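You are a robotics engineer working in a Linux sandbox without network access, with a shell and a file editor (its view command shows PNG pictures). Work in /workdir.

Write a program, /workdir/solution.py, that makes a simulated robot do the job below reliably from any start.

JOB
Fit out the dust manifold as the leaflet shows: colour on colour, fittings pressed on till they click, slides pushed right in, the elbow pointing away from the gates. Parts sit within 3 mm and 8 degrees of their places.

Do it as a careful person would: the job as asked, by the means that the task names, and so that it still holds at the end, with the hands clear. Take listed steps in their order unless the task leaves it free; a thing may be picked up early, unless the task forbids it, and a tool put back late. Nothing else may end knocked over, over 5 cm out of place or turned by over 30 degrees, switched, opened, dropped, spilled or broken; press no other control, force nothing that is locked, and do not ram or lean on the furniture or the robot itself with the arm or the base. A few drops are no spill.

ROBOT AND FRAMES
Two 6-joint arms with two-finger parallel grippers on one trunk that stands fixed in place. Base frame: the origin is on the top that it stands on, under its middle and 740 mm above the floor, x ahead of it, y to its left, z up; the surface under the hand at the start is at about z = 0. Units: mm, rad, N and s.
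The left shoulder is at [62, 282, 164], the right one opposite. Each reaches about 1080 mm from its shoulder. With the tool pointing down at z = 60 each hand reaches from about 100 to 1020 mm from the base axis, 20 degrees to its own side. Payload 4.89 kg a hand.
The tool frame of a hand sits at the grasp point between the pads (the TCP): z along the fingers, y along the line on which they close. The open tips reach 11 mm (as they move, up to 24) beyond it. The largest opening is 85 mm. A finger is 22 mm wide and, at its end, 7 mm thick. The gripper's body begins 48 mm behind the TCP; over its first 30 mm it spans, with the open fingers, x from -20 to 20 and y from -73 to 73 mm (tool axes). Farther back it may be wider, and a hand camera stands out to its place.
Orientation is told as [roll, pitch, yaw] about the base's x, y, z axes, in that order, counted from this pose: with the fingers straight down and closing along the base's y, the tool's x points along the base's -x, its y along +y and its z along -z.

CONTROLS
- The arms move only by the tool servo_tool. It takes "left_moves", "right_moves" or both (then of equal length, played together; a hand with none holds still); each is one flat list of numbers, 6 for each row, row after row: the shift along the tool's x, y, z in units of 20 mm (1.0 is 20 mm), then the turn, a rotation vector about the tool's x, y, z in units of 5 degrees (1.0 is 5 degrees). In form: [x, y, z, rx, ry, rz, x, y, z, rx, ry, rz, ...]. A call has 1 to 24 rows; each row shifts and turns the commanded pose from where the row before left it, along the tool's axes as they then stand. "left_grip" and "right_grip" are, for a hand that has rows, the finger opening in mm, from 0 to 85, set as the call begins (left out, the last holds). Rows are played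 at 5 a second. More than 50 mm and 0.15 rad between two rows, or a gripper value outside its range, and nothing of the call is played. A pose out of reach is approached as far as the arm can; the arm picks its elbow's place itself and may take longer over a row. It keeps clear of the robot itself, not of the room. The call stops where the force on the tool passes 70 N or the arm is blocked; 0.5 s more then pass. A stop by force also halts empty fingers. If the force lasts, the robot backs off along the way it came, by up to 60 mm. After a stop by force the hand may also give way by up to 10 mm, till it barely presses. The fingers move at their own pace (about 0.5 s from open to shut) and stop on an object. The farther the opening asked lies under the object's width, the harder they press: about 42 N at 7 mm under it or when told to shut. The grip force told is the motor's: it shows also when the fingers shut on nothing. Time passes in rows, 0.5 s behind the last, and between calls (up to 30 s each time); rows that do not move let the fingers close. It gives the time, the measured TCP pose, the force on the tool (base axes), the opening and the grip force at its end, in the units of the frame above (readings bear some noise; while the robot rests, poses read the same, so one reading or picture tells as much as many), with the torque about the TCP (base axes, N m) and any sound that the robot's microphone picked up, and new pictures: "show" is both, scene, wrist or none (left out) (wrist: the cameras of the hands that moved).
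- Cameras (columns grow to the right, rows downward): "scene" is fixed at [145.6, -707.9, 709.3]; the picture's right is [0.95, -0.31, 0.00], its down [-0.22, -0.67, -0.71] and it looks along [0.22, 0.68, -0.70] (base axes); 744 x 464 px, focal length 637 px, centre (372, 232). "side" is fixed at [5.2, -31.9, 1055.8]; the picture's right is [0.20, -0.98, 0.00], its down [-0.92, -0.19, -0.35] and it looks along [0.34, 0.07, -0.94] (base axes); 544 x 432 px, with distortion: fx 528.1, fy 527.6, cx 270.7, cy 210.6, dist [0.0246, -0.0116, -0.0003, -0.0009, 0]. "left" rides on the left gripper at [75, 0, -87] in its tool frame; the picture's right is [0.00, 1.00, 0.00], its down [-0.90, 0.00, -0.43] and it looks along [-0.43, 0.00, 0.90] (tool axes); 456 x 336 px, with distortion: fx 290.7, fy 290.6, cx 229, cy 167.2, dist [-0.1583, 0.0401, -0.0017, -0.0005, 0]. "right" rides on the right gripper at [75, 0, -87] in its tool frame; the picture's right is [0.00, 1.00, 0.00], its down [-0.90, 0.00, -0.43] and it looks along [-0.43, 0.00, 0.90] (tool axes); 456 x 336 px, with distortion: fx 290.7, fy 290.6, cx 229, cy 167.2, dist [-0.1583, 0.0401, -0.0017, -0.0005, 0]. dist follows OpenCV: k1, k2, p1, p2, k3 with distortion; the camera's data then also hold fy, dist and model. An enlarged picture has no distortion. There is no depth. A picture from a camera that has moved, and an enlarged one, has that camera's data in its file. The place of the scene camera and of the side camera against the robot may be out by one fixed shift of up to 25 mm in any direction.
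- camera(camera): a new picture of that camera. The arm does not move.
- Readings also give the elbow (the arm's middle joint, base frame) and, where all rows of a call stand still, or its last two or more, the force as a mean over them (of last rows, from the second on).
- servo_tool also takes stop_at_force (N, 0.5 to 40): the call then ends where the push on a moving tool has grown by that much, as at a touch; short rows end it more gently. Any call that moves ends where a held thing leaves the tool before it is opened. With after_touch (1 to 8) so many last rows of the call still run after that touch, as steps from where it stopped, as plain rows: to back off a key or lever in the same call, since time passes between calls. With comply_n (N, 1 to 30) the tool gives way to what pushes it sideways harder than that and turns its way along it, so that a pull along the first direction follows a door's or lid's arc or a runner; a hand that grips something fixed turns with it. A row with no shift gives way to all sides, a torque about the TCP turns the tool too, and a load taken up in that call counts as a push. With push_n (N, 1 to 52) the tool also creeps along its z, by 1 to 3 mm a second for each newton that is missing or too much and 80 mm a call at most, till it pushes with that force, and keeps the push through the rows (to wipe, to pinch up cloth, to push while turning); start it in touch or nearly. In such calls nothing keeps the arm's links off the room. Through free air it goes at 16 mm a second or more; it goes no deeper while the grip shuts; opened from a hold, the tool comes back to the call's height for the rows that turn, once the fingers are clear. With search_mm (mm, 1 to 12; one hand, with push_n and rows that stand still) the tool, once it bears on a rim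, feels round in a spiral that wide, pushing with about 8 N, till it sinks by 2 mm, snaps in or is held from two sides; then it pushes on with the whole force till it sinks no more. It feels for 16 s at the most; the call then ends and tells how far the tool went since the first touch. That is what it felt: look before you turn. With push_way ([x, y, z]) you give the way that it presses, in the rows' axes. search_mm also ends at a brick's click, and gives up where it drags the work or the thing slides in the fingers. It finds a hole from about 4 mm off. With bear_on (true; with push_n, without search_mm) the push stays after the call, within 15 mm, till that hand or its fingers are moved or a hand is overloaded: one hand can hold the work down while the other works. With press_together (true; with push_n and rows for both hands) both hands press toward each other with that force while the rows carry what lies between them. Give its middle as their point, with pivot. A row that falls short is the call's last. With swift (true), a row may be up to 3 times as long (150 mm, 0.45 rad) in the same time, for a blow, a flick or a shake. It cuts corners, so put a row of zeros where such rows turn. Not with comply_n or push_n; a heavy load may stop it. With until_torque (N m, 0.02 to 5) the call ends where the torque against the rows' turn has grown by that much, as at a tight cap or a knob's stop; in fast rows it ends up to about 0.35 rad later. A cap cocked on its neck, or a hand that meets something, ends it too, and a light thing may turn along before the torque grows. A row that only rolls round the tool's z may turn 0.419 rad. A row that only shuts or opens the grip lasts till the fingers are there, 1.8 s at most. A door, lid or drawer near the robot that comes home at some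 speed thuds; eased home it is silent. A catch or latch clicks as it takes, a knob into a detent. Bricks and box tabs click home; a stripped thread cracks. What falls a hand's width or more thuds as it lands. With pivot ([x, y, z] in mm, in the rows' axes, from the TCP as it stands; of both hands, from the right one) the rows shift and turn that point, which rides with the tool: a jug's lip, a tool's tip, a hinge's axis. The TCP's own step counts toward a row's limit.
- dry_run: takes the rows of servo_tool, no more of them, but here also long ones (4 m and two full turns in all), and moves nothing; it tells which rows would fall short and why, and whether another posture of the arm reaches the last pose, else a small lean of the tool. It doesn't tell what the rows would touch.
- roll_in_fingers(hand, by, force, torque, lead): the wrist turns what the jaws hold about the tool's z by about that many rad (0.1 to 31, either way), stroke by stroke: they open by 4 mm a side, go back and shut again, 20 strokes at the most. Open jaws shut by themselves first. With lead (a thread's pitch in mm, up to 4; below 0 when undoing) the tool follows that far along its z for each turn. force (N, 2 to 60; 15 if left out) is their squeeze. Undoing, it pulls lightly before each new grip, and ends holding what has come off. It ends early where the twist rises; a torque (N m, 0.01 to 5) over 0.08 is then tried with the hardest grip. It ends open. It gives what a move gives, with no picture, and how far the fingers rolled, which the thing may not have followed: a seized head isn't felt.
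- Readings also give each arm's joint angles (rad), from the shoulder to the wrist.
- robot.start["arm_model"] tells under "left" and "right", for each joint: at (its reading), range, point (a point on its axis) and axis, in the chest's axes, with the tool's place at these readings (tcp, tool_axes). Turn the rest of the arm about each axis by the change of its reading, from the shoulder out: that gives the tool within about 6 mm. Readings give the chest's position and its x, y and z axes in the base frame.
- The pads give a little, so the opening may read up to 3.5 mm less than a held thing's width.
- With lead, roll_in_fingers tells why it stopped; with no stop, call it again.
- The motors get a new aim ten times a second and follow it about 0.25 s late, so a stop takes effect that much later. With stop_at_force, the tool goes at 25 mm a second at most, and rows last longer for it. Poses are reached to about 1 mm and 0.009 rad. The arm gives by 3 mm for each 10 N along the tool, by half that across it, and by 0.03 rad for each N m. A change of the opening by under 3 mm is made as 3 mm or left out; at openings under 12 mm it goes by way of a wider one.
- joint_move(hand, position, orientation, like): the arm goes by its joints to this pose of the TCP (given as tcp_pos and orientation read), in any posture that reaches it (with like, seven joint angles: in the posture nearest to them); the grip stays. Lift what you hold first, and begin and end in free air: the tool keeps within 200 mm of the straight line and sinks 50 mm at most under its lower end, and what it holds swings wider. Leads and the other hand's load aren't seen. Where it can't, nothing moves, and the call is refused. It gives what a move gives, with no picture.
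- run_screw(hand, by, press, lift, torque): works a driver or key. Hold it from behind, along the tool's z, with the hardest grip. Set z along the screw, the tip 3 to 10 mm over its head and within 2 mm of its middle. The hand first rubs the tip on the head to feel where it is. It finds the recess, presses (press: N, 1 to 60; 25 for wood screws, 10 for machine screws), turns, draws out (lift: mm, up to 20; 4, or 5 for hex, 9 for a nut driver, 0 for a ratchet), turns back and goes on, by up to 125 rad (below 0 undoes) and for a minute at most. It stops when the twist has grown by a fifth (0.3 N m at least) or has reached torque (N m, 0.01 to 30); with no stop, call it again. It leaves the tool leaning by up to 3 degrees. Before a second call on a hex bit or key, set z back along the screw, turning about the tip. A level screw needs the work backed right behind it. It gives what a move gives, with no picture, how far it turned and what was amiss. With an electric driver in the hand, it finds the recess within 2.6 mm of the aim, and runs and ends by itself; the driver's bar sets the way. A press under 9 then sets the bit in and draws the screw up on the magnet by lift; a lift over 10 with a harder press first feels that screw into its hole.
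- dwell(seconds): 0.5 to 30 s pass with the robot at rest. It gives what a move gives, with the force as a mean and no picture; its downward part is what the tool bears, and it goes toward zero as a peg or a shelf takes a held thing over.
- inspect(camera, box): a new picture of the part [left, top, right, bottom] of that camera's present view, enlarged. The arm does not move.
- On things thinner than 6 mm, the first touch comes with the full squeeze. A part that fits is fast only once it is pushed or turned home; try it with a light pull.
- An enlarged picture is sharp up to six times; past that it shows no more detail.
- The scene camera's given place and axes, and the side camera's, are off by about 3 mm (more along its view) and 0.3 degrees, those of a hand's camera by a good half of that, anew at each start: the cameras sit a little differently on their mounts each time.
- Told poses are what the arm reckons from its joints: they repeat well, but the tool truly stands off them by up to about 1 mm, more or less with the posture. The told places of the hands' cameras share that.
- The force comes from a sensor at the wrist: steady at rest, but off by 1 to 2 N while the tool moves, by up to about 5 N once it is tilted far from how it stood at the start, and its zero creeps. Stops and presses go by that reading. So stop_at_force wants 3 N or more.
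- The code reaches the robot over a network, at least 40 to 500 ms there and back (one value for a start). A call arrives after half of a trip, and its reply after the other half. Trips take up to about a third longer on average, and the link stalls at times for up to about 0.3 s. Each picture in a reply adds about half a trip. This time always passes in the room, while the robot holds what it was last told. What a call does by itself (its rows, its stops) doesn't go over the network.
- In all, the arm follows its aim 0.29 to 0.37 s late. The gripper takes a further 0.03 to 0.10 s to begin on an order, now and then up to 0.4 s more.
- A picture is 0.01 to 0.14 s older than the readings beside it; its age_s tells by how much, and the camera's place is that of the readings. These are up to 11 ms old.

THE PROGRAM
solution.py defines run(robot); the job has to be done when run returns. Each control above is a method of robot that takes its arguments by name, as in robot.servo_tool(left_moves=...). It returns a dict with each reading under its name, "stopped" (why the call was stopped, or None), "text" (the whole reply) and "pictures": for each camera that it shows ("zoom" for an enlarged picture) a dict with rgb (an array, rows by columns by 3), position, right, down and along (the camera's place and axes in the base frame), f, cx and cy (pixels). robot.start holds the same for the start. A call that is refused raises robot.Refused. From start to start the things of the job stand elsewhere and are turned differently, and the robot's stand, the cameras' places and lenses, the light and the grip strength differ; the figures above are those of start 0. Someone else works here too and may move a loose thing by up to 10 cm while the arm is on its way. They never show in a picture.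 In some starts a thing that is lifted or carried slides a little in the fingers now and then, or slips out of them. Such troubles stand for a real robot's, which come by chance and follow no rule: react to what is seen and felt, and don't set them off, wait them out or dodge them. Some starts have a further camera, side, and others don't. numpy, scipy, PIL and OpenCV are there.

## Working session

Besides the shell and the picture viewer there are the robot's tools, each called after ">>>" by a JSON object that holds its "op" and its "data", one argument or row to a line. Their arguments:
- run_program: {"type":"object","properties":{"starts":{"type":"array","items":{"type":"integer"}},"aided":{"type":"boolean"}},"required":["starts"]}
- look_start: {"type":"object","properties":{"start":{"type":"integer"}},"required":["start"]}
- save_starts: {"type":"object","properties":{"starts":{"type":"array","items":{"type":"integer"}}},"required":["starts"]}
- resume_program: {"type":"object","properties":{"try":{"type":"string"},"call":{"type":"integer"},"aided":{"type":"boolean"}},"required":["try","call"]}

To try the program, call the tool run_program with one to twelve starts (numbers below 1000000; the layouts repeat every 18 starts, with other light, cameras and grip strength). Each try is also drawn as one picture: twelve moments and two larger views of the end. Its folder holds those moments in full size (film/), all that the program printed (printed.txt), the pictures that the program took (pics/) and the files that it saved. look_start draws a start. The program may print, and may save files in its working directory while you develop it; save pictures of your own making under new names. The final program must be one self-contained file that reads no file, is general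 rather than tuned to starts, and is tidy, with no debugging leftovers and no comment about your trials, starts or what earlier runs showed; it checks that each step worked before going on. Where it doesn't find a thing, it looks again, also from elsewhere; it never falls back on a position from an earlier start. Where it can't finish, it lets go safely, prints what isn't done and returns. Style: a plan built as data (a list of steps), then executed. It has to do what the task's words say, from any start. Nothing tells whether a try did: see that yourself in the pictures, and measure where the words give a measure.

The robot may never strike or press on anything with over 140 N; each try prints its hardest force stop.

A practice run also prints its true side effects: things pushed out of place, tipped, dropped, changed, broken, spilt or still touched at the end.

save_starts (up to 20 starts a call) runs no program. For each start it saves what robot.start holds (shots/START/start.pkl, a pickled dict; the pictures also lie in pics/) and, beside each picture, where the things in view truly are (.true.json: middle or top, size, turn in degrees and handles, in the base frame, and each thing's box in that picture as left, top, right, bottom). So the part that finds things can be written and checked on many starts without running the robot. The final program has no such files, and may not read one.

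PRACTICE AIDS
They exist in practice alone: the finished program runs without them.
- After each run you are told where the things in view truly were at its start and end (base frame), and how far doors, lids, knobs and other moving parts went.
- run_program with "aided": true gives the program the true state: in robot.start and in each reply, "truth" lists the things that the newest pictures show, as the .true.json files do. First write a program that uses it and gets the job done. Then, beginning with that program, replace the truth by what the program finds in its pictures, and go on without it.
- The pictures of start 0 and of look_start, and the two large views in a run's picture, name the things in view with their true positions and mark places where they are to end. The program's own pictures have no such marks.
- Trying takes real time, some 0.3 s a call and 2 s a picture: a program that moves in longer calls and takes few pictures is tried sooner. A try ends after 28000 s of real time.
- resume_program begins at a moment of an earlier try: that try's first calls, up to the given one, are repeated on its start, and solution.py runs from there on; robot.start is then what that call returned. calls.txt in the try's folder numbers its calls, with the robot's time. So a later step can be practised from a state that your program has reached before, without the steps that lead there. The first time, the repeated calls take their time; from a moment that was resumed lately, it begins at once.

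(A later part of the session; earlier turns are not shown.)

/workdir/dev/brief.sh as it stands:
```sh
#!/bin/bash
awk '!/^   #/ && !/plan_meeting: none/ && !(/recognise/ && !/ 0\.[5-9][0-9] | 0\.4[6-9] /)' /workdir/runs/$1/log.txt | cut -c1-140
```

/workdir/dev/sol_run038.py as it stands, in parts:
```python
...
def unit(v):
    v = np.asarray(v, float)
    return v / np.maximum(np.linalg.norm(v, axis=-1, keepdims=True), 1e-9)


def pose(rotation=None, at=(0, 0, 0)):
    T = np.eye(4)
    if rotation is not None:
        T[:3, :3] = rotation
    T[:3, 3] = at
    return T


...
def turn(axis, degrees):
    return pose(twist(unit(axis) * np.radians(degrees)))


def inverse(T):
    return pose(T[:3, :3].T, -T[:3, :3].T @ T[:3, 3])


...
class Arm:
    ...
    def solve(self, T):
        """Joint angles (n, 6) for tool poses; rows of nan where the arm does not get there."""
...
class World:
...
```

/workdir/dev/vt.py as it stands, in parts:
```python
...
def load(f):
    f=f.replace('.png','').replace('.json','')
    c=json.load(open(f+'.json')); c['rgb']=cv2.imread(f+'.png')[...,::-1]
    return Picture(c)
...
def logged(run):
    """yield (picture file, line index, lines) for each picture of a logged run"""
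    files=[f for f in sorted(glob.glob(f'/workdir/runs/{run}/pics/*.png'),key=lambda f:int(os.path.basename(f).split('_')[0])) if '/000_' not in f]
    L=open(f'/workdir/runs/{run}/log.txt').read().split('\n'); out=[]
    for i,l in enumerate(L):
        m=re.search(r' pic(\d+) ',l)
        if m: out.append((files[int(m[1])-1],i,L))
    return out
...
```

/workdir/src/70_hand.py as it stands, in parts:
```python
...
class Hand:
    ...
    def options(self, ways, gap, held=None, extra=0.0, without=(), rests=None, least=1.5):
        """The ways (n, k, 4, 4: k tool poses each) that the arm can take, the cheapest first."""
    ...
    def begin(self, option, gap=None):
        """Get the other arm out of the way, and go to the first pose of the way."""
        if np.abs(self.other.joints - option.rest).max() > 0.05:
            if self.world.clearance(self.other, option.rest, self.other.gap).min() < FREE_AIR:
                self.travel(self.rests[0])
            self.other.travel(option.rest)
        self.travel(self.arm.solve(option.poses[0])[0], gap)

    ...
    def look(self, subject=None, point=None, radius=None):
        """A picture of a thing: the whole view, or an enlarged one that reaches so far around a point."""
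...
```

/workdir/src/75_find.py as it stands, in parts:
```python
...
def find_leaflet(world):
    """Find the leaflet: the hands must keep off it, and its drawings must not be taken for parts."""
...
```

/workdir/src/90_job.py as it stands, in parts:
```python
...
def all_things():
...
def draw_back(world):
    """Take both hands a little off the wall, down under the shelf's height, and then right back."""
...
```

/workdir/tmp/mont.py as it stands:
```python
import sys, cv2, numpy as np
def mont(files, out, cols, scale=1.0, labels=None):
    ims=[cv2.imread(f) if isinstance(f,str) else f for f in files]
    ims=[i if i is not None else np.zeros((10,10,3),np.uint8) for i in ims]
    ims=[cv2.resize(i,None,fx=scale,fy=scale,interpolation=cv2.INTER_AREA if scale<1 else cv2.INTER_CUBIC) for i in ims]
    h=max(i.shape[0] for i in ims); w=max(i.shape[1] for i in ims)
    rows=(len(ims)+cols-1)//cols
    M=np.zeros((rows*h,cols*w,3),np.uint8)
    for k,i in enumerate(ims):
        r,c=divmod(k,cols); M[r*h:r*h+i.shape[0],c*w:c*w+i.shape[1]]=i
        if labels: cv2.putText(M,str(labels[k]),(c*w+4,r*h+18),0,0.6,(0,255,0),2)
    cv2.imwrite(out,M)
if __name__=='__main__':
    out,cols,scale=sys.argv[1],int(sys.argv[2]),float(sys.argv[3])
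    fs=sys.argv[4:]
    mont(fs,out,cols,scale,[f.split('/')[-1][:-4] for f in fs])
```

View /workdir/tmp/a.png

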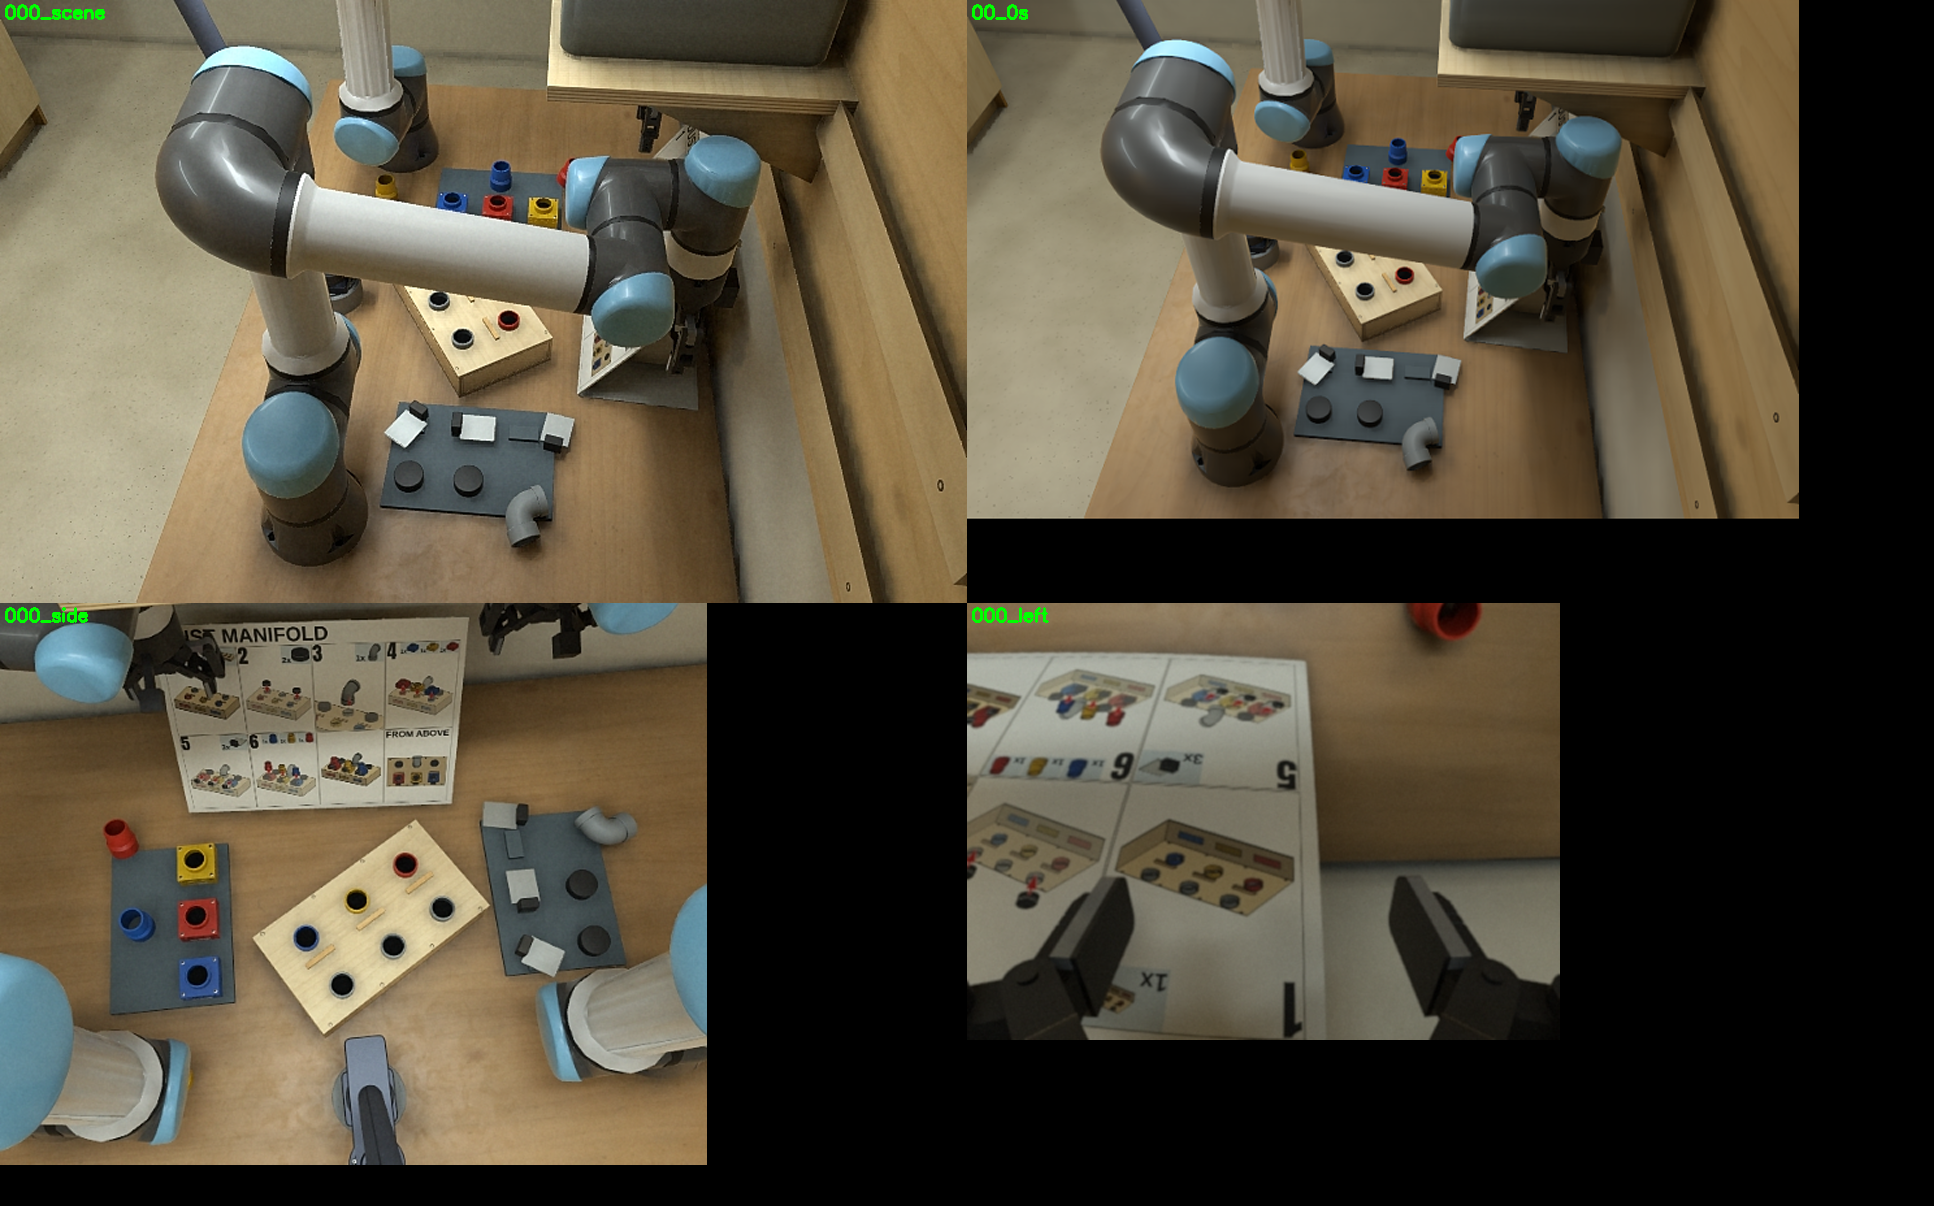

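View /workdir/runs/042_start222/film.png

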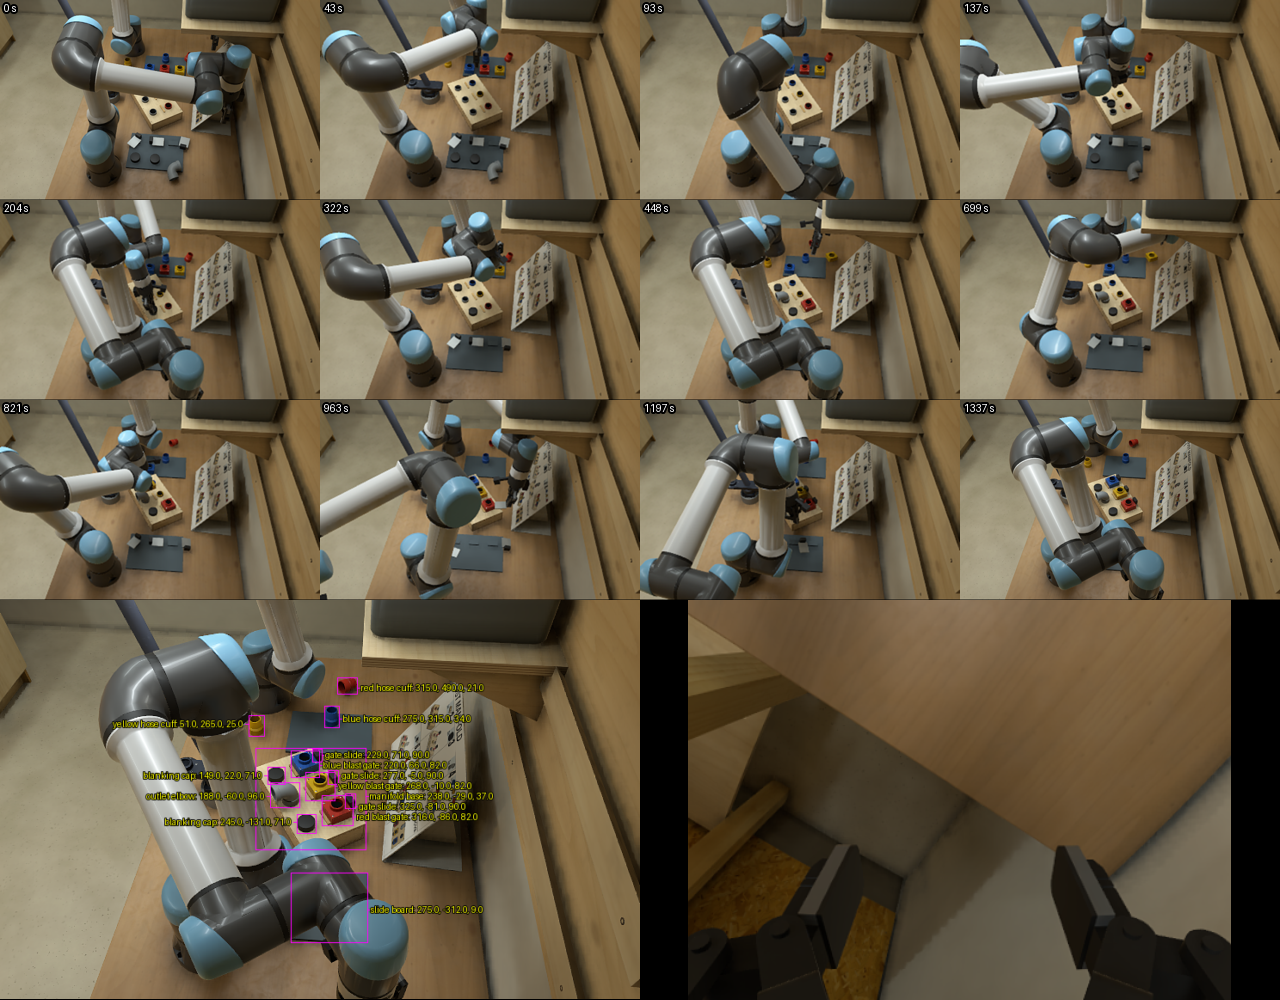

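```bash
cd /workdir && cat > dev/e13.py <<'E'

def _run(robot):
    world = World(robot, all_things())
    draw_back(world); find_leaflet(world)
    print(world.things['leaflet'].pose[:3,3])
    for hand, s in ((world.left, 1), (world.right, -1)):
        for target, eye in (((620, 650, 180), (250, 250, 330)), ((620, 650, 180), (200, 700, 330)), ((450, 780, 250), (300, 250, 330)), ((620, 420, 250), (250, 600, 330))):
            target, eye = np.array(target) * [1., s, 1], np.array(eye) * [1., s, 1]
            a = unit(target - eye); ways = []
            for roll in range(0, 360, 30):
                for d in np.random.default_rng(0).normal(size=(20, 3)) * 50:
                    r = unit(np.cross(a, Z)); C = pose(np.column_stack([r, np.cross(a, r), a]), eye + d) @ turn(Z, roll)
                    ways.append([C @ inverse(hand.camera)])
            o = hand.options(ways, hand.gap, least=50)
            print(hand.side, target, len(o))
            if o:
                hand.begin(o[0]); hand.look()
E
dev/build.sh dev/log.py dev/e13.py; cat dev/build.sh
```

```text
2114 solution.py
#!/bin/bash
# build.sh            -> final program
# build.sh dev/x.py   -> src pieces + experiment appended (may override run)
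cd /workdir; cat src/*.py "$@" > solution.py; python3 -c "import ast;ast.parse(open('solution.py').read())" && wc -l solution.py
```

>>> {"op": "run_program", "data": {
  "starts": [222]
}}

```text
start 222: the program ran to its end; ended at 33 s after 20 calls; force stops 0; side effects: none; picture: runs/043_start222/film.png
truly, at the start (base frame, mm): manifold base middle [238.0, -29.0, 37.0], turned 122.0 degrees; gate slide middle [174.0, -270.0, 29.0], turned 148.0 degrees; gate slide middle [275.0, -265.0, 29.0], turned -90.0 degrees; gate slide middle [402.0, -258.0, 21.0], turned -11.0 degrees; red blast gate middle [275.0, 225.0, 29.0], turned -90.0 degrees; red hose cuff middle [415.0, 341.0, 30.0], turned -54.0 degrees; yellow blast gate middle [363.0, 225.0, 29.0], turned -90.0 degrees; yellow hose cuff middle [51.0, 265.0, 25.0], turned -16.0 degrees; blue blast gate middle [187.0, 225.0, 29.0], turned -90.0 degrees; blue hose cuff middle [275.0, 315.0, 34.0], turned -90.0 degrees; outlet elbow middle [359.0, -408.0, 27.0], turned -54.0 degrees; blanking cap middle [187.0, -355.0, 18.0], turned -90.0 degrees; blanking cap middle [275.0, -355.0, 18.0], turned -90.0 degrees; leaflet middle [543.0, 24.0, 133.0], turned -94.0 degrees; gate board middle [275.0, 270.0, 5.0], turned -90.0 degrees; slide board middle [275.0, -310.0, 9.0], turned -90.0 degrees
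truly, at the end (base frame, mm): manifold base middle [238.0, -29.0, 37.0], turned 122.0 degrees; gate slide middle [174.0, -270.0, 29.0], turned 148.0 degrees; gate slide middle [275.0, -265.0, 29.0], turned -90.0 degrees; gate slide middle [402.0, -258.0, 21.0], turned -11.0 degrees; red blast gate middle [275.0, 225.0, 29.0], turned -90.0 degrees; red hose cuff middle [415.0, 341.0, 30.0], turned -54.0 degrees; yellow blast gate middle [363.0, 225.0, 29.0], turned -90.0 degrees; yellow hose cuff middle [51.0, 265.0, 25.0], turned -16.0 degrees; blue blast gate middle [187.0, 225.0, 29.0], turned -90.0 degrees; blue hose cuff middle [275.0, 315.0, 34.0], turned -90.0 degrees; outlet elbow middle [359.0, -408.0, 27.0], turned -54.0 degrees; blanking cap middle [187.0, -355.0, 18.0], turned -90.0 degrees; blanking cap middle [275.0, -355.0, 18.0], turned -90.0 degrees; slide board middle [275.0, -310.0, 9.0], turned -90.0 degrees
[450.  28.   0.]
left [620. 650. 180.] 4
left [620. 650. 180.] 139
left [450. 780. 250.] 0
left [620. 420. 250.] 119
right [ 620. -650.  180.] 2
right [ 620. -650.  180.] 96
right [ 450. -780.  250.] 0
right [ 620. -420.  250.] 96
```

```bash
cd /workdir && ls runs/043_start222/pics/*.png | grep -v 000_; python3 tmp/mont.py tmp/a.png 3 1.4 $(ls runs/043_start222/pics/*.png | grep -v 000_ | tail -6); grep pic runs/043_start222/log.txt
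```

```text
runs/043_start222/pics/008_left.png
runs/043_start222/pics/011_left.png
runs/043_start222/pics/013_left.png
runs/043_start222/pics/016_left.png
runs/043_start222/pics/020_right.png
runs/043_start222/pics/022_right.png
runs/043_start222/pics/025_right.png
   #7 pic1 camera {'camera': 'left'} 
   #9 pic2 camera {'camera': 'left'} 
   #11 pic3 camera {'camera': 'left'} 
   #13 pic4 camera {'camera': 'left'} 
   #16 pic5 camera {'camera': 'right'} 
   #18 pic6 camera {'camera': 'right'} 
   #20 pic7 camera {'camera': 'right'} 
```

View /workdir/tmp/a.png

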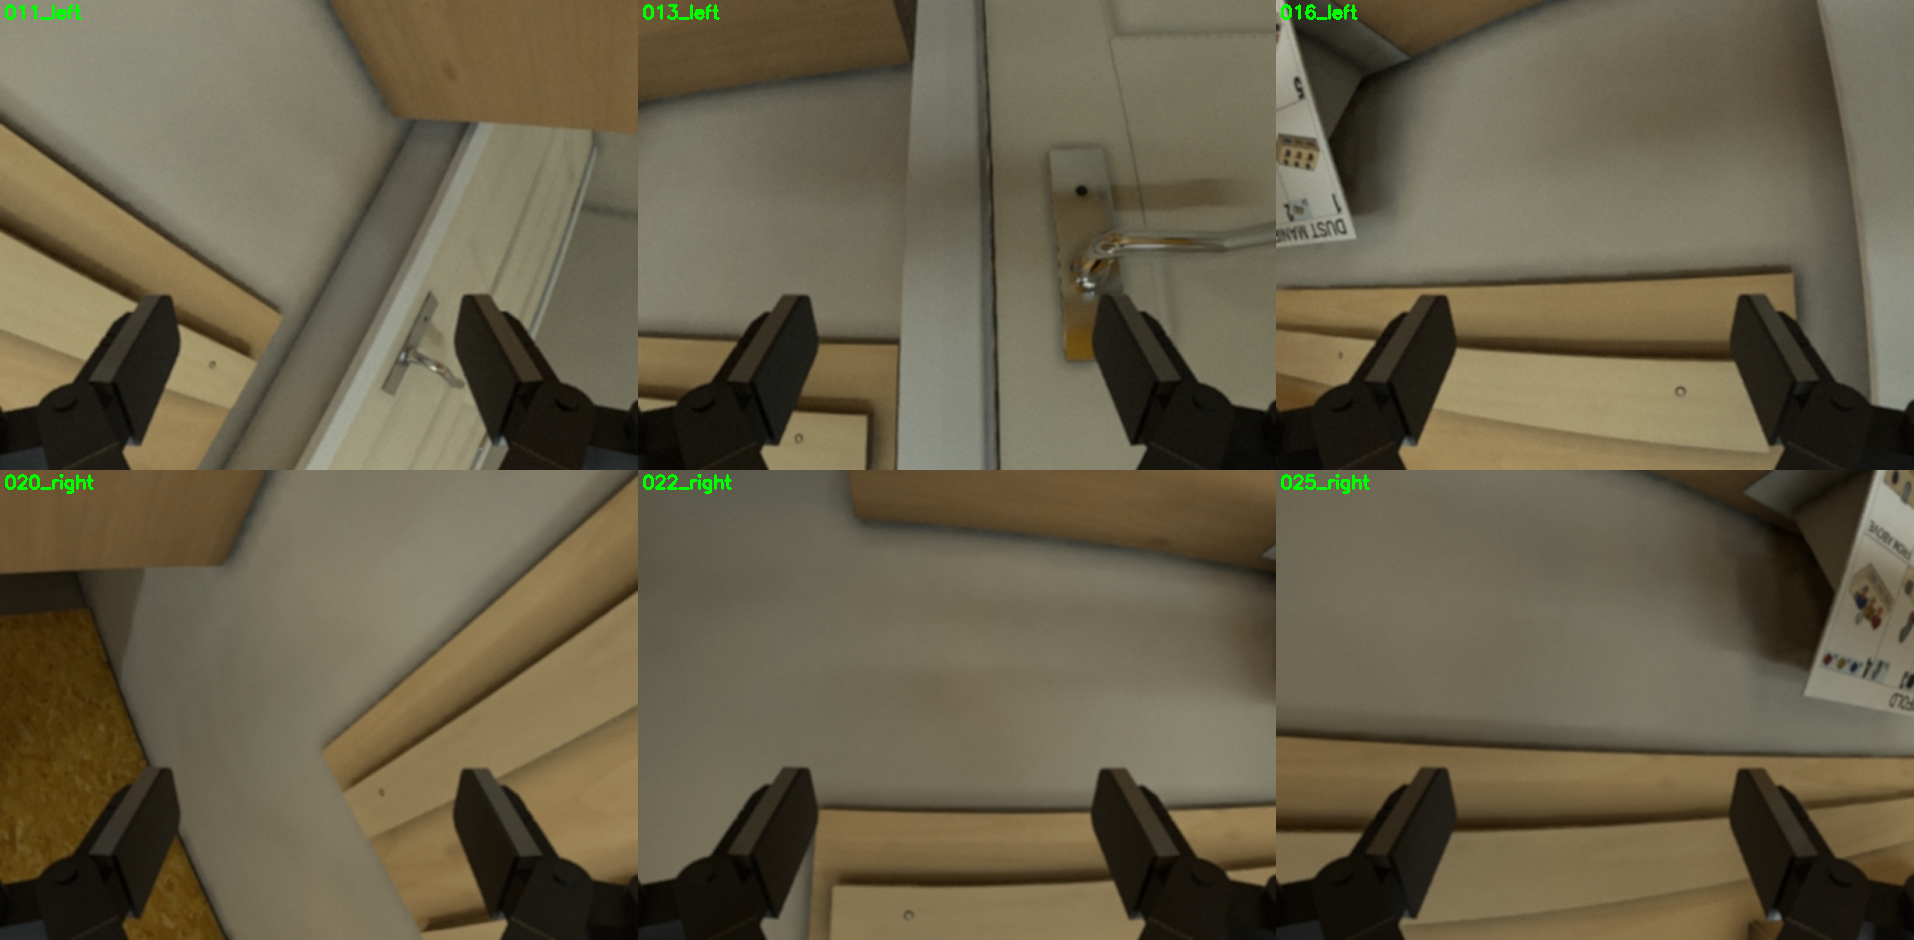

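```bash
cd /workdir && export OMP_NUM_THREADS=1 && cat > tmp/t.py <<'E'
import sys; sys.path.insert(0,'/workdir/dev')
from vt import *
def ray(f,u,v):
    c=json.load(open(f'/workdir/runs/043_start222/pics/{f}.json'))
    K=np.array([[c['f'],0,c['cx']],[0,c['fy'],c['cy']],[0,0,1]])
    x=cv2.undistortPoints(np.array([[[u/1.4,v/1.4]]]),K,np.array(c['dist']))[0,0]
    return np.array(c['position']),unit(x[0]*np.array(c['right'])+x[1]*np.array(c['down'])+np.array(c['along']))
def tri(*rs):
    A=sum(np.eye(3)-np.outer(d,d) for o,d in rs); b=sum((np.eye(3)-np.outer(d,d))@o for o,d in rs); p=np.linalg.solve(A,b)
    return p.round(),[round(np.linalg.norm(np.cross(p-o,d)),1) for o,d in rs]
print('key',tri(ray('011_left',426,320),ray('013_left',1081-638,190)))
print('plate corner',tri(ray('011_left',430,293),ray('013_left',1050-638,150)))
print('bend',tri(ray('011_left',424,360),ray('013_left',1105-638,243)))
print('screw',tri(ray('011_left',212,364),ray('013_left',799-638,438),ray('016_left',1680-1276,391)))
o,d=ray('011_left',398,118); print('table corner',(o-d*o[2]/d[2]).round(), o.round(), ray('013_left',1,1)[0].round())
# vertical edges: intersect in plan
def plan(a,b):
    (o,d),(p,e)=a,b; t=np.linalg.solve(np.c_[d[:2],-e[:2]],(p-o)[:2]); return (o+t[0]*d)[:2].round()
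print('frame near edge',plan(ray('011_left',385,280),ray('013_left',903-638,250)))
print('frame far edge',plan(ray('011_left',405,280),ray('013_left',985-638,250)))
E
python3 tmp/t.py; python3 - <<'E'
import json,glob
for s in range(18):
    for f in glob.glob(f'/workdir/shots/{s}/pics/*.true.json')[:4]:
        t=json.load(open(f)); t=t if isinstance(t,list) else t.get('things',t)
        l=[x for x in t if 'leaflet' in str(x.get('name'))]
        if l: print(s,l[0].get('middle')); break
E
```

```text
key (array([552., 821., 226.]), [np.float64(0.7), np.float64(0.7)])
plate corner (array([555., 803., 191.]), [np.float64(1.3), np.float64(1.3)])
bend (array([531., 828., 275.]), [np.float64(3.5), np.float64(3.5)])
screw (array([635., 589., 403.]), [np.float64(0.2), np.float64(0.3), np.float64(0.1)])
table corner [649. 667.   0.] [317. 289. 344.] [290. 766. 348.]
frame near edge [564. 693.]
frame far edge [573. 752.]
0 None
1 None
2 None
3 None
4 None
5 None
6 None
7 None
8 None
9 None
10 None
11 None
12 None
13 None
14 None
15 None
16 None
17 None
```

```bash
cd /workdir; dev/brief.sh 042_start218 | sed -n '/left cap: TUMBLED/,/STEP elbow/p' | head -60; n=$(grep -n "blue cuff: TUMBLED" runs/042_start218/log.txt | cut -d: -f1); tail -n +$n runs/042_start218/log.txt | grep -v "recognise.* 0\.[0-3]\|recognise.* -0" | head -70 | cut -c1-200
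```

```text
left cap: TUMBLED
== STEP left cap
 > recognise: cap 1 0.51 [ 250.1 -323.2   30.8] yaw -131.5 tilt 112.5 (0.4s)
 > choose_grasp: cap 2 right pitch 30 w 44 cost 1515 [ 8.4  8.4 29.5] yaw -135.0 tilt 150.0 (1.1s)
 > recognise: cap 2 0.85 [ 187.2 -353.5   11.7] yaw -7.7 tilt 0.7 (0.2s)
 > refit: cap 2 0.71 [ 187.9 -354.4    9. ] yaw -5.5 tilt 6.1 moved [ 1.1 -1.3  0.5] 5.0deg (0.0s)
 > choose_grasp: cap 2 right pitch 30 w 44 cost 1124 [ 8.4  8.4 29.5] yaw -135.0 tilt 150.0 (0.4s)
 > refit: cap 2 0.82 [ 186.1 -354.1   79.3] yaw -7.8 tilt 0.4 moved [-1.4 -0.3 -0.9] 0.5deg (0.1s)
 > refit: base 0.74 [267.7 -30.3   0.1] yaw 125.5 tilt 0.0 moved [ 3.7 -1.3  0.1] 0.0deg (0.2s)
 > refit: cap 2 0.79 [ 351.4 -190.5  150.8] yaw -84.6 tilt 1.4 moved [0.3 0.1 0.1] 1.2deg (0.0s)
 > refit: cap 2 0.81 [ 281.5 -132.1   86.9] yaw -84.4 tilt 0.4 moved [ 0.  -0.1 -0.1] 0.6deg (0.0s)
 > refit: cap 2 0.75 [ 281.2 -132.1   64.6] yaw 125.6 tilt 0.0 moved [ 0.4 -0.6  2.6] 0.1deg (0.0s)
 > check_place: cap 2 proud False [0. 0. 0.] (0.1s)
== STEP right cap
 > plan_meeting: [270.   0. 230.] yaw 27.6 tilt 71.9 pitch 0 (0.2s)
 > choose_grasp: cap 1 right pitch 90 w 44 cost 1754 [-13.4  -7.7   9. ] yaw -150.0 tilt 90.0 (0.8s)
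 > refit: cap 1 0.62 [ 249.9 -321.9   33.6] yaw -128.9 tilt 112.6 moved [-0.2  1.3  2.9] 1.4deg (0.3s)
right cap: the cap 1 is not where it was
== STEP right cap
 > recognise: cap 1 0.46 [ 261.6 -319.7   25.8] yaw -31.3 tilt 69.3 (0.3s)
 > recognise: cap 1 0.55 [ 245.6 -324.6   30.6] yaw -127.7 tilt 110.0 (0.3s)
 > plan_meeting: [270.   0. 230.] yaw 110.0 tilt 73.4 pitch 0 (0.2s)
 > choose_grasp: cap 1 right pitch 90 w 44 cost 2439 [-15.5   0.    9. ] yaw 180.0 tilt 90.0 (0.8s)
 > recognise: cap 1 0.47 [ 249.8 -322.6   33.6] yaw -130.9 tilt 112.5 (0.4s)
 > refit: cap 1 0.64 [ 249.8 -322.6   33.7] yaw -130.7 tilt 112.6 moved [4.2 2.  3.2] 2.5deg (0.3s)
right cap: the cap 1 is not where it was
== STEP right cap
 > recognise: cap 1 0.50 [ 249.1 -322.6   30.7] yaw -130.8 tilt 112.7 (0.3s)
 > plan_meeting: [270.   0. 230.] yaw 102.6 tilt 32.1 pitch 0 (0.2s)
 > choose_grasp: cap 1 right pitch 90 w 44 cost 2150 [-13.4  -7.8   9. ] yaw 30.0 tilt 90.0 (0.8s)
 > refit: cap 1 0.67 [ 248.1 -324.8   34. ] yaw -128.9 tilt 111.4 moved [-0.9 -2.2  3.3] 1.5deg (0.2s)
right cap: the cap 1 is not where it was
== STEP right cap
 > recognise: cap 1 0.51 [ 249.  -325.2   36.4] yaw -127.4 tilt 110.2 (0.3s)
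 > plan_meeting: [340.   0. 260.] yaw 56.3 tilt 30.4 pitch 0 (0.2s)
 > choose_grasp: cap 1 right pitch 90 w 44 cost 2284 [ -7.8 -13.4   9. ] yaw 60.0 tilt 90.0 (0.9s)
 > refit: cap 1 0.58 [ 249.1 -324.4   34.6] yaw -128.7 tilt 111.5 moved [ 0.1  0.8 -1.8] 1.4deg (0.2s)
right cap: the cap 1 is not where it was
== STEP right cap
 > recognise: cap 1 0.53 [ 267.  -320.6   31.7] yaw -30.6 tilt 68.2 (0.3s)
 > plan_meeting: [340.   0. 260.] yaw -109.1 tilt 46.7 pitch 0 (0.2s)
 > choose_grasp: cap 1 right pitch 90 w 44 cost 1680 [13.4  7.7  9. ] yaw -150.0 tilt 90.0 (0.7s)
 > refit: cap 1 0.67 [ 264.8 -318.3   27.9] yaw -27.6 tilt 68.3 moved [-2.2  2.4 -3.8] 2.4deg (0.2s)
right cap: the cap 1 is not where it was
== STEP right cap
 > recognise: cap 1 0.47 [ 248.  -321.8   27.7] yaw -132.5 tilt 113.2 (0.3s)
 > plan_meeting: [270.   0. 230.] yaw 151.5 tilt 95.2 pitch 0 (0.2s)
 > choose_grasp: cap 1 right pitch 110 w 44 cost 2009 [-14.1   3.8   3.7] yaw -15.0 tilt 70.0 (0.7s)
 > recognise: cap 1 0.66 [ 249.6 -322.3   34.1] yaw -130.4 tilt 112.2 (0.3s)
 > refit: cap 1 0.75 [ 249.5 -322.3   34.1] yaw -133.6 tilt 112.3 moved [ 1.5 -0.5  6.4] 1.4deg (0.1s)
 > plan_meeting: [270.   0. 230.] yaw 144.9 tilt 96.0 pitch 0 (0.2s)
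 > choose_grasp: cap 1 right pitch 110 w 44 cost 1920 [-12.6   7.3   3.7] yaw -30.0 tilt 70.0 (0.7s)
 > refit: cap 1 0.69 [ 248.8 -322.9  101.9] yaw -131.6 tilt 112.0 moved [ 0.3  0.6 -0.5] 0.6deg (0.3s)
 > plan_meeting: [270.   0. 230.] yaw 144.9 tilt 96.0 pitch 0 (0.2s)
 > refit: cap 1 0.74 [271.7  -0.5 231.1] yaw 144.8 tilt 95.6 moved [ 0.1  0.3 -0.2] 0.3deg (0.0s)
 > refit: cap 1 0.77 [273.3  -3.1 230.5] yaw 142.4 tilt 97.5 moved [ 1.7 -3.  -0.5] 3.7deg (0.0s)
 > refit: cap 1 0.71 [273.1  -5.1 231.9] yaw 145.4 tilt 94.4 moved [-1.6 -1.9  1.7] 5.0deg (0.0s)
 > refit: base 0.72 [265.1 -32.5  -1.2] yaw 125.6 tilt 0.0 moved [-2.6 -2.2 -1.3] 0.1deg (0.1s)
 > refit: cap 1 0.72 [188.   45.6 151.3] yaw 5.6 tilt 1.0 moved [-0.2 -0.2  0.3] 1.0deg (0.0s)
 > refit: cap 1 0.65 [175.2  13.1  86.3] yaw 5.1 tilt 0.4 moved [-0.   0.   0.1] 0.1deg (0.2s)
blue cuff: TUMBLED
   #522 t1141.8 {seconds: 1.5} -> [382.1, -645.6, 263.5] [-0.007, -0.002, -0.957] F[0.9, -0.2, -0.6] gap 55.7 
   #523 t1145.3 {left_moves: 5, stop_at_force: 15} -> [338.4, 378.3, 145.6] [-0.506, 1.032, -1.033] F[0.2, 0.2, -0.2] gap 70.4 
== STEP blue cuff
   #524 t1148.2 {left_moves: 8} -> [279.3, 408.8, 295.9] [0.002, 0.257, -0.349] F[0.1, 0.2, -0.1] gap 70.4 
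   #525 pic181 camera {'camera': 'left'} 
   #526 pic182 inspect {'camera': 'left', 'box': [151, 40, 287, 140]} 
 > recognise: blue cuff 0.50 [174.5 432.9  24.5] yaw 84.8 tilt 98.7 (0.5s)
 > choose_grasp: blue cuff left pitch 30 w 44 cost 2990 [-10.    5.8  30. ] yaw 150.0 tilt 150.0 (0.5s)
   #527 t1153.0 {left_moves: 1, left_grip: 57.0} -> [279.5, 408.8, 296.0] [0.002, 0.262, -0.351] F[-0.1, 0.1, 0.1] gap 57.3 
   #528 t1155.6 {left_moves: 8} -> [260.6, 399.9, 54.7] [-0.194, 1.192, -0.565] F[0.9, 0.2, -0.5] gap 57.3 
   #529 pic183 inspect {'camera': 'left', 'box': [123, 95, 337, 252]} 
 > recognise: blue cuff 0.69 [174.3 431.9  23.7] yaw 79.0 tilt 95.6 (0.4s)
 > refit: blue cuff 0.79 [174.3 431.9  23.7] yaw 79.3 tilt 95.7 moved [-0.3 -1.  -0.8] 3.1deg (0.0s)
 > choose_grasp: blue cuff left pitch 30 w 44 cost 2021 [-10.    5.8  30. ] yaw 150.0 tilt 150.0 (0.4s)
   #530 t1158.6 {left_moves: 2, left_grip: 57.0} -> [238.0, 408.2, 47.9] [-0.185, 1.14, -0.553] F[0.7, -0.2, -0.7] gap 57.3 
   #531 t1161.2 {left_moves: 5, stop_at_force: 7} -> [202.9, 420.4, 32.6] [-0.185, 1.14, -0.553] F[1.1, 0.5, -0.2] gap 57.3 
   #532 t1163.2 {left_moves: 1, left_grip: 0.0} -> [203.0, 420.3, 32.7] [-0.185, 1.141, -0.553] F[1.0, 0.4, -0.1] gap 43.7 
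   #533 t1165.1 {left_moves: 4} -> [202.8, 420.2, 102.5] [-0.185, 1.139, -0.553] F[0.7, -0.1, -0.9] gap 43.7 
   #534 pic184 inspect {'camera': 'left', 'box': [97, 141, 361, 336]} 
 > refit: blue cuff 0.73 [175.  432.6  93. ] yaw 77.3 tilt 95.5 moved [ 0.7  0.8 -1.3] 1.3deg (0.0s)
   #535 t1170.9 {left_moves: 20} -> [256.2, 77.2, 205.6] [-0.017, -0.515, -2.253] F[1.0, 0.3, -0.2] gap 43.7 
   #536 pic185 inspect {'camera': 'left', 'box': [129, 6, 327, 152]} 
 > refit: blue gate 0.79 [244.7  63.7  59.8] yaw 125.9 tilt 0.0 moved [ 3.1  0.4 -0.8] 0.0deg (0.1s)
   #537 pic186 inspect {'camera': 'left', 'box': [99, 142, 362, 336]} 
 > refit: blue cuff 0.77 [248.9  67.5 175.8] yaw -99.2 tilt 0.3 moved [-0.3 -0.4  0.1] 0.7deg (0.0s)
   #538 t1173.7 {left_moves: 1} -> [252.4, 74.0, 204.1] [-0.021, -0.515, -2.251] F[1.3, -0.1, -0.9] gap 43.7 
   #539 t1175.5 {left_moves: 4} -> [253.0, 73.8, 141.1] [-0.03, -0.51, -2.248] F[1.1, 0.1, -1.2] gap 43.7 
   #540 pic187 inspect {'camera': 'left', 'box': [99, 142, 362, 336]} 
 > refit: blue cuff 0.76 [245.8  64.3 111.1] yaw -99.3 tilt 0.5 moved [0.3 0.3 0. ] 0.2deg (0.0s)
   #541 t1177.4 {left_moves: 1} -> [251.2, 73.8, 133.4] [-0.016, -0.511, -2.255] F[1.0, 0.0, -0.7] gap 43.7 
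   #542 t1178.7 {left_moves: 1} -> [253.0, 73.7, 133.7] [-0.025, -0.517, -2.252] F[1.1, 0.0, -0.6] gap 43.7 
   #543 t1182.0 {left_moves: 11, push_n: 7.4, push_way: [0.49, 0.02, 0.87]} -> [253.1, 73.5, 124.2] [-0.03, -0.518, -2.241] F[0.2, 0.1, 6.5] gap 43.7 
   #544 t1184.2 {left_moves: 5, push_n: 15.4, push_way: [0.5, 0.03, 0.87]} -> [252.6, 73.5, 120.5] [-0.031, -0.518, -2.243] F[-2.7, 2.2, 15.8] gap 43.7 
   #545 t1186.2 {left_moves: 5, push_n: 21.4, push_way: [0.5, 0.03, 0.87]} -> [252.6, 73.5, 120.3] [-0.032, -0.52, -2.243] F[-3.5, 2.3, 18.9] gap 43.7 
   #546 t1188.2 {left_moves: 5, push_n: 27.4, push_way: [0.5, 0.03, 0.87]} -> [252.6, 73.6, 120.0] [-0.033, -0.524, -2.243] F[-5.2, 2.8, 25.4] gap 43.7 
   #547 t1190.2 {left_moves: 5, push_n: 33.4, push_way: [0.5, 0.03, 0.87]} -> [252.6, 73.5, 119.4] [-0.033, -0.526, -2.241] F[-7.3, 3.5, 31.4] gap 43.7 
   #548 t1192.0 {left_moves: 4, push_n: 1.4, push_way: [0.5, 0.03, 0.86]} -> [252.4, 73.3, 119.5] [-0.033, -0.515, -2.241] F[-2.8, 0.6, 4.2] gap 43.7 
   #549 t1193.9 {left_moves: 1, left_grip: 56.7} -> [252.4, 73.3, 119.5] [-0.033, -0.515, -2.243] F[1.2, 0.1, -0.2] gap 57.3 
   #550 t1195.8 {left_moves: 4} -> [274.0, 97.8, 174.9] [-0.031, -0.515, -2.241] F[1.0, -0.3, -0.9] gap 57.3 
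   #551 pic188 inspect {'camera': 'left', 'box': [97, 75, 363, 271]} 
 > refit: blue cuff 0.33 [247.6  65.7  88.7] yaw 123.8 tilt 0.0 moved [2.9 2.  1.9] 2.0deg (0.2s)
   #552 t1199.3 {left_moves: 6} -> [212.1, 95.9, 235.9] [0.356, 0.003, -2.438] F[0.3, -0.8, -0.7] gap 57.3 
   #553 pic189 camera {'camera': 'left'} 
 > refit: base 0.63 [269.7 -30.7  -0.4] yaw 125.7 tilt 0.0 moved [ 1.8 -0.2  1.8] 0.1deg (0.4s)
   #554 pic190 inspect {'camera': 'left', 'box': [123, 50, 338, 209]} 
 > refit: blue cuff 0.35 [251.8  63.9  83.9] yaw 125.2 tilt 0.0 moved [ 5.4  0.5 -4.8] 0.8deg (0.2s)
   #555 t1204.8 {left_moves: 10} -> [196.7, 32.8, 232.3] [-0.342, 0.264, 2.794] F[-0.5, -1.5, 0.4] gap 57.3 
   #556 pic191 camera {'camera': 'left'} 
 > refit: base 0.60 [269.1 -32.7  -0.5] yaw 125.6 tilt 0.0 moved [-0.6 -2.1 -0.1] 0.1deg (0.3s)
   #557 pic192 inspect {'camera': 'left', 'box': [123, 51, 338, 209]} 
 > refit: blue cuff 0.23 [246.2  60.7  90.7] yaw 125.7 tilt 0.0 moved [ 0.3 -0.7  2.2] 0.2deg (0.1s)
   #558 t1209.1 {left_moves: 6} -> [242.0, 60.4, 244.9] [0.0, -0.003, -2.796] F[0.5, -0.7, -0.5] gap 57.3 
   #559 pic193 camera {'camera': 'left'} 
 > refit: base 0.72 [269.6 -31.   -0.6] yaw 125.7 tilt 0.0 moved [ 0.5  1.7 -0.1] 0.0deg (0.0s)
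   #560 pic194 inspect {'camera': 'left', 'box': [121, 50, 335, 208]} 
 > refit: blue cuff 0.27 [245.2  63.2  87. ] yaw 125.5 tilt 0.0 moved [-1.2  0.1 -1.4] 0.4deg (0.1s)
blue cuff: the blue cuff is not in its place
   #561 t1213.2 {seconds: 1.5} -> [382.2, -645.5, 263.4] [-0.007, -0.002, -0.957] F[0.7, 0.8, -1.3] gap 55.7 
== STEP blue cuff
   #562 t1217.5 {left_moves: 14} -> [189.4, 160.7, 273.1] [0.0, -0.264, -1.045] F[1.2, -0.6, -0.1] gap 57.3 
   #563 pic195 camera {'camera': 'left'} 
   #564 t1221.3 {left_moves: 6} -> [290.3, 101.9, 277.7] [-0.349, 0.004, -0.351] F[0.9, -0.5, -0.8] gap 57.3 
   #565 pic196 camera {'camera': 'left'} 
   #566 t1226.4 {left_moves: 14} -> [381.4, 646.3, 260.3] [-0.007, 0.004, 0.965] F[0.2, -1.4, 0.7] gap 57.3 
   #567 t1228.9 {right_moves: 7} -> [345.2, -355.3, 296.1] [0.0, 0.26, -1.049] F[-1.1, 0.8, -1.0] gap 55.7 
   #568 pic197 camera {'camera': 'right'} 
   #569 t1232.6 {right_moves: 7} -> [381.9, -646.1, 260.2] [0.001, 0.002, -0.964] F[0.7, 0.1, -1.1] gap 55.7 
   #570 t1235.4 {left_moves: 9} -> [350.7, 298.4, 294.2] [0.005, 0.252, 0.693] F[0.2, 0.1, -0.6] gap 57.3 
   #571 pic198 camera {'camera': 'left'} 
```

```bash
cd /workdir && export OMP_NUM_THREADS=1 && python3 - <<'E'
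import sys; sys.path.insert(0,'/workdir/dev')
from vt import *
P=logged('042_start218')
fs=[P[k-1][0] for k in (186,187,188,190,192,194)]
cap=[f for f,i,L in P if any('refit: cap 1 0.6' in l and 'tilt 11' in l for l in L[i+1:i+3])][:2]
open('/workdir/tmp/files.txt','w').write(' '.join(fs+cap))
E
python3 tmp/mont.py tmp/a.png 4 1 $(cat tmp/files.txt)
```

```text
(no output)
```

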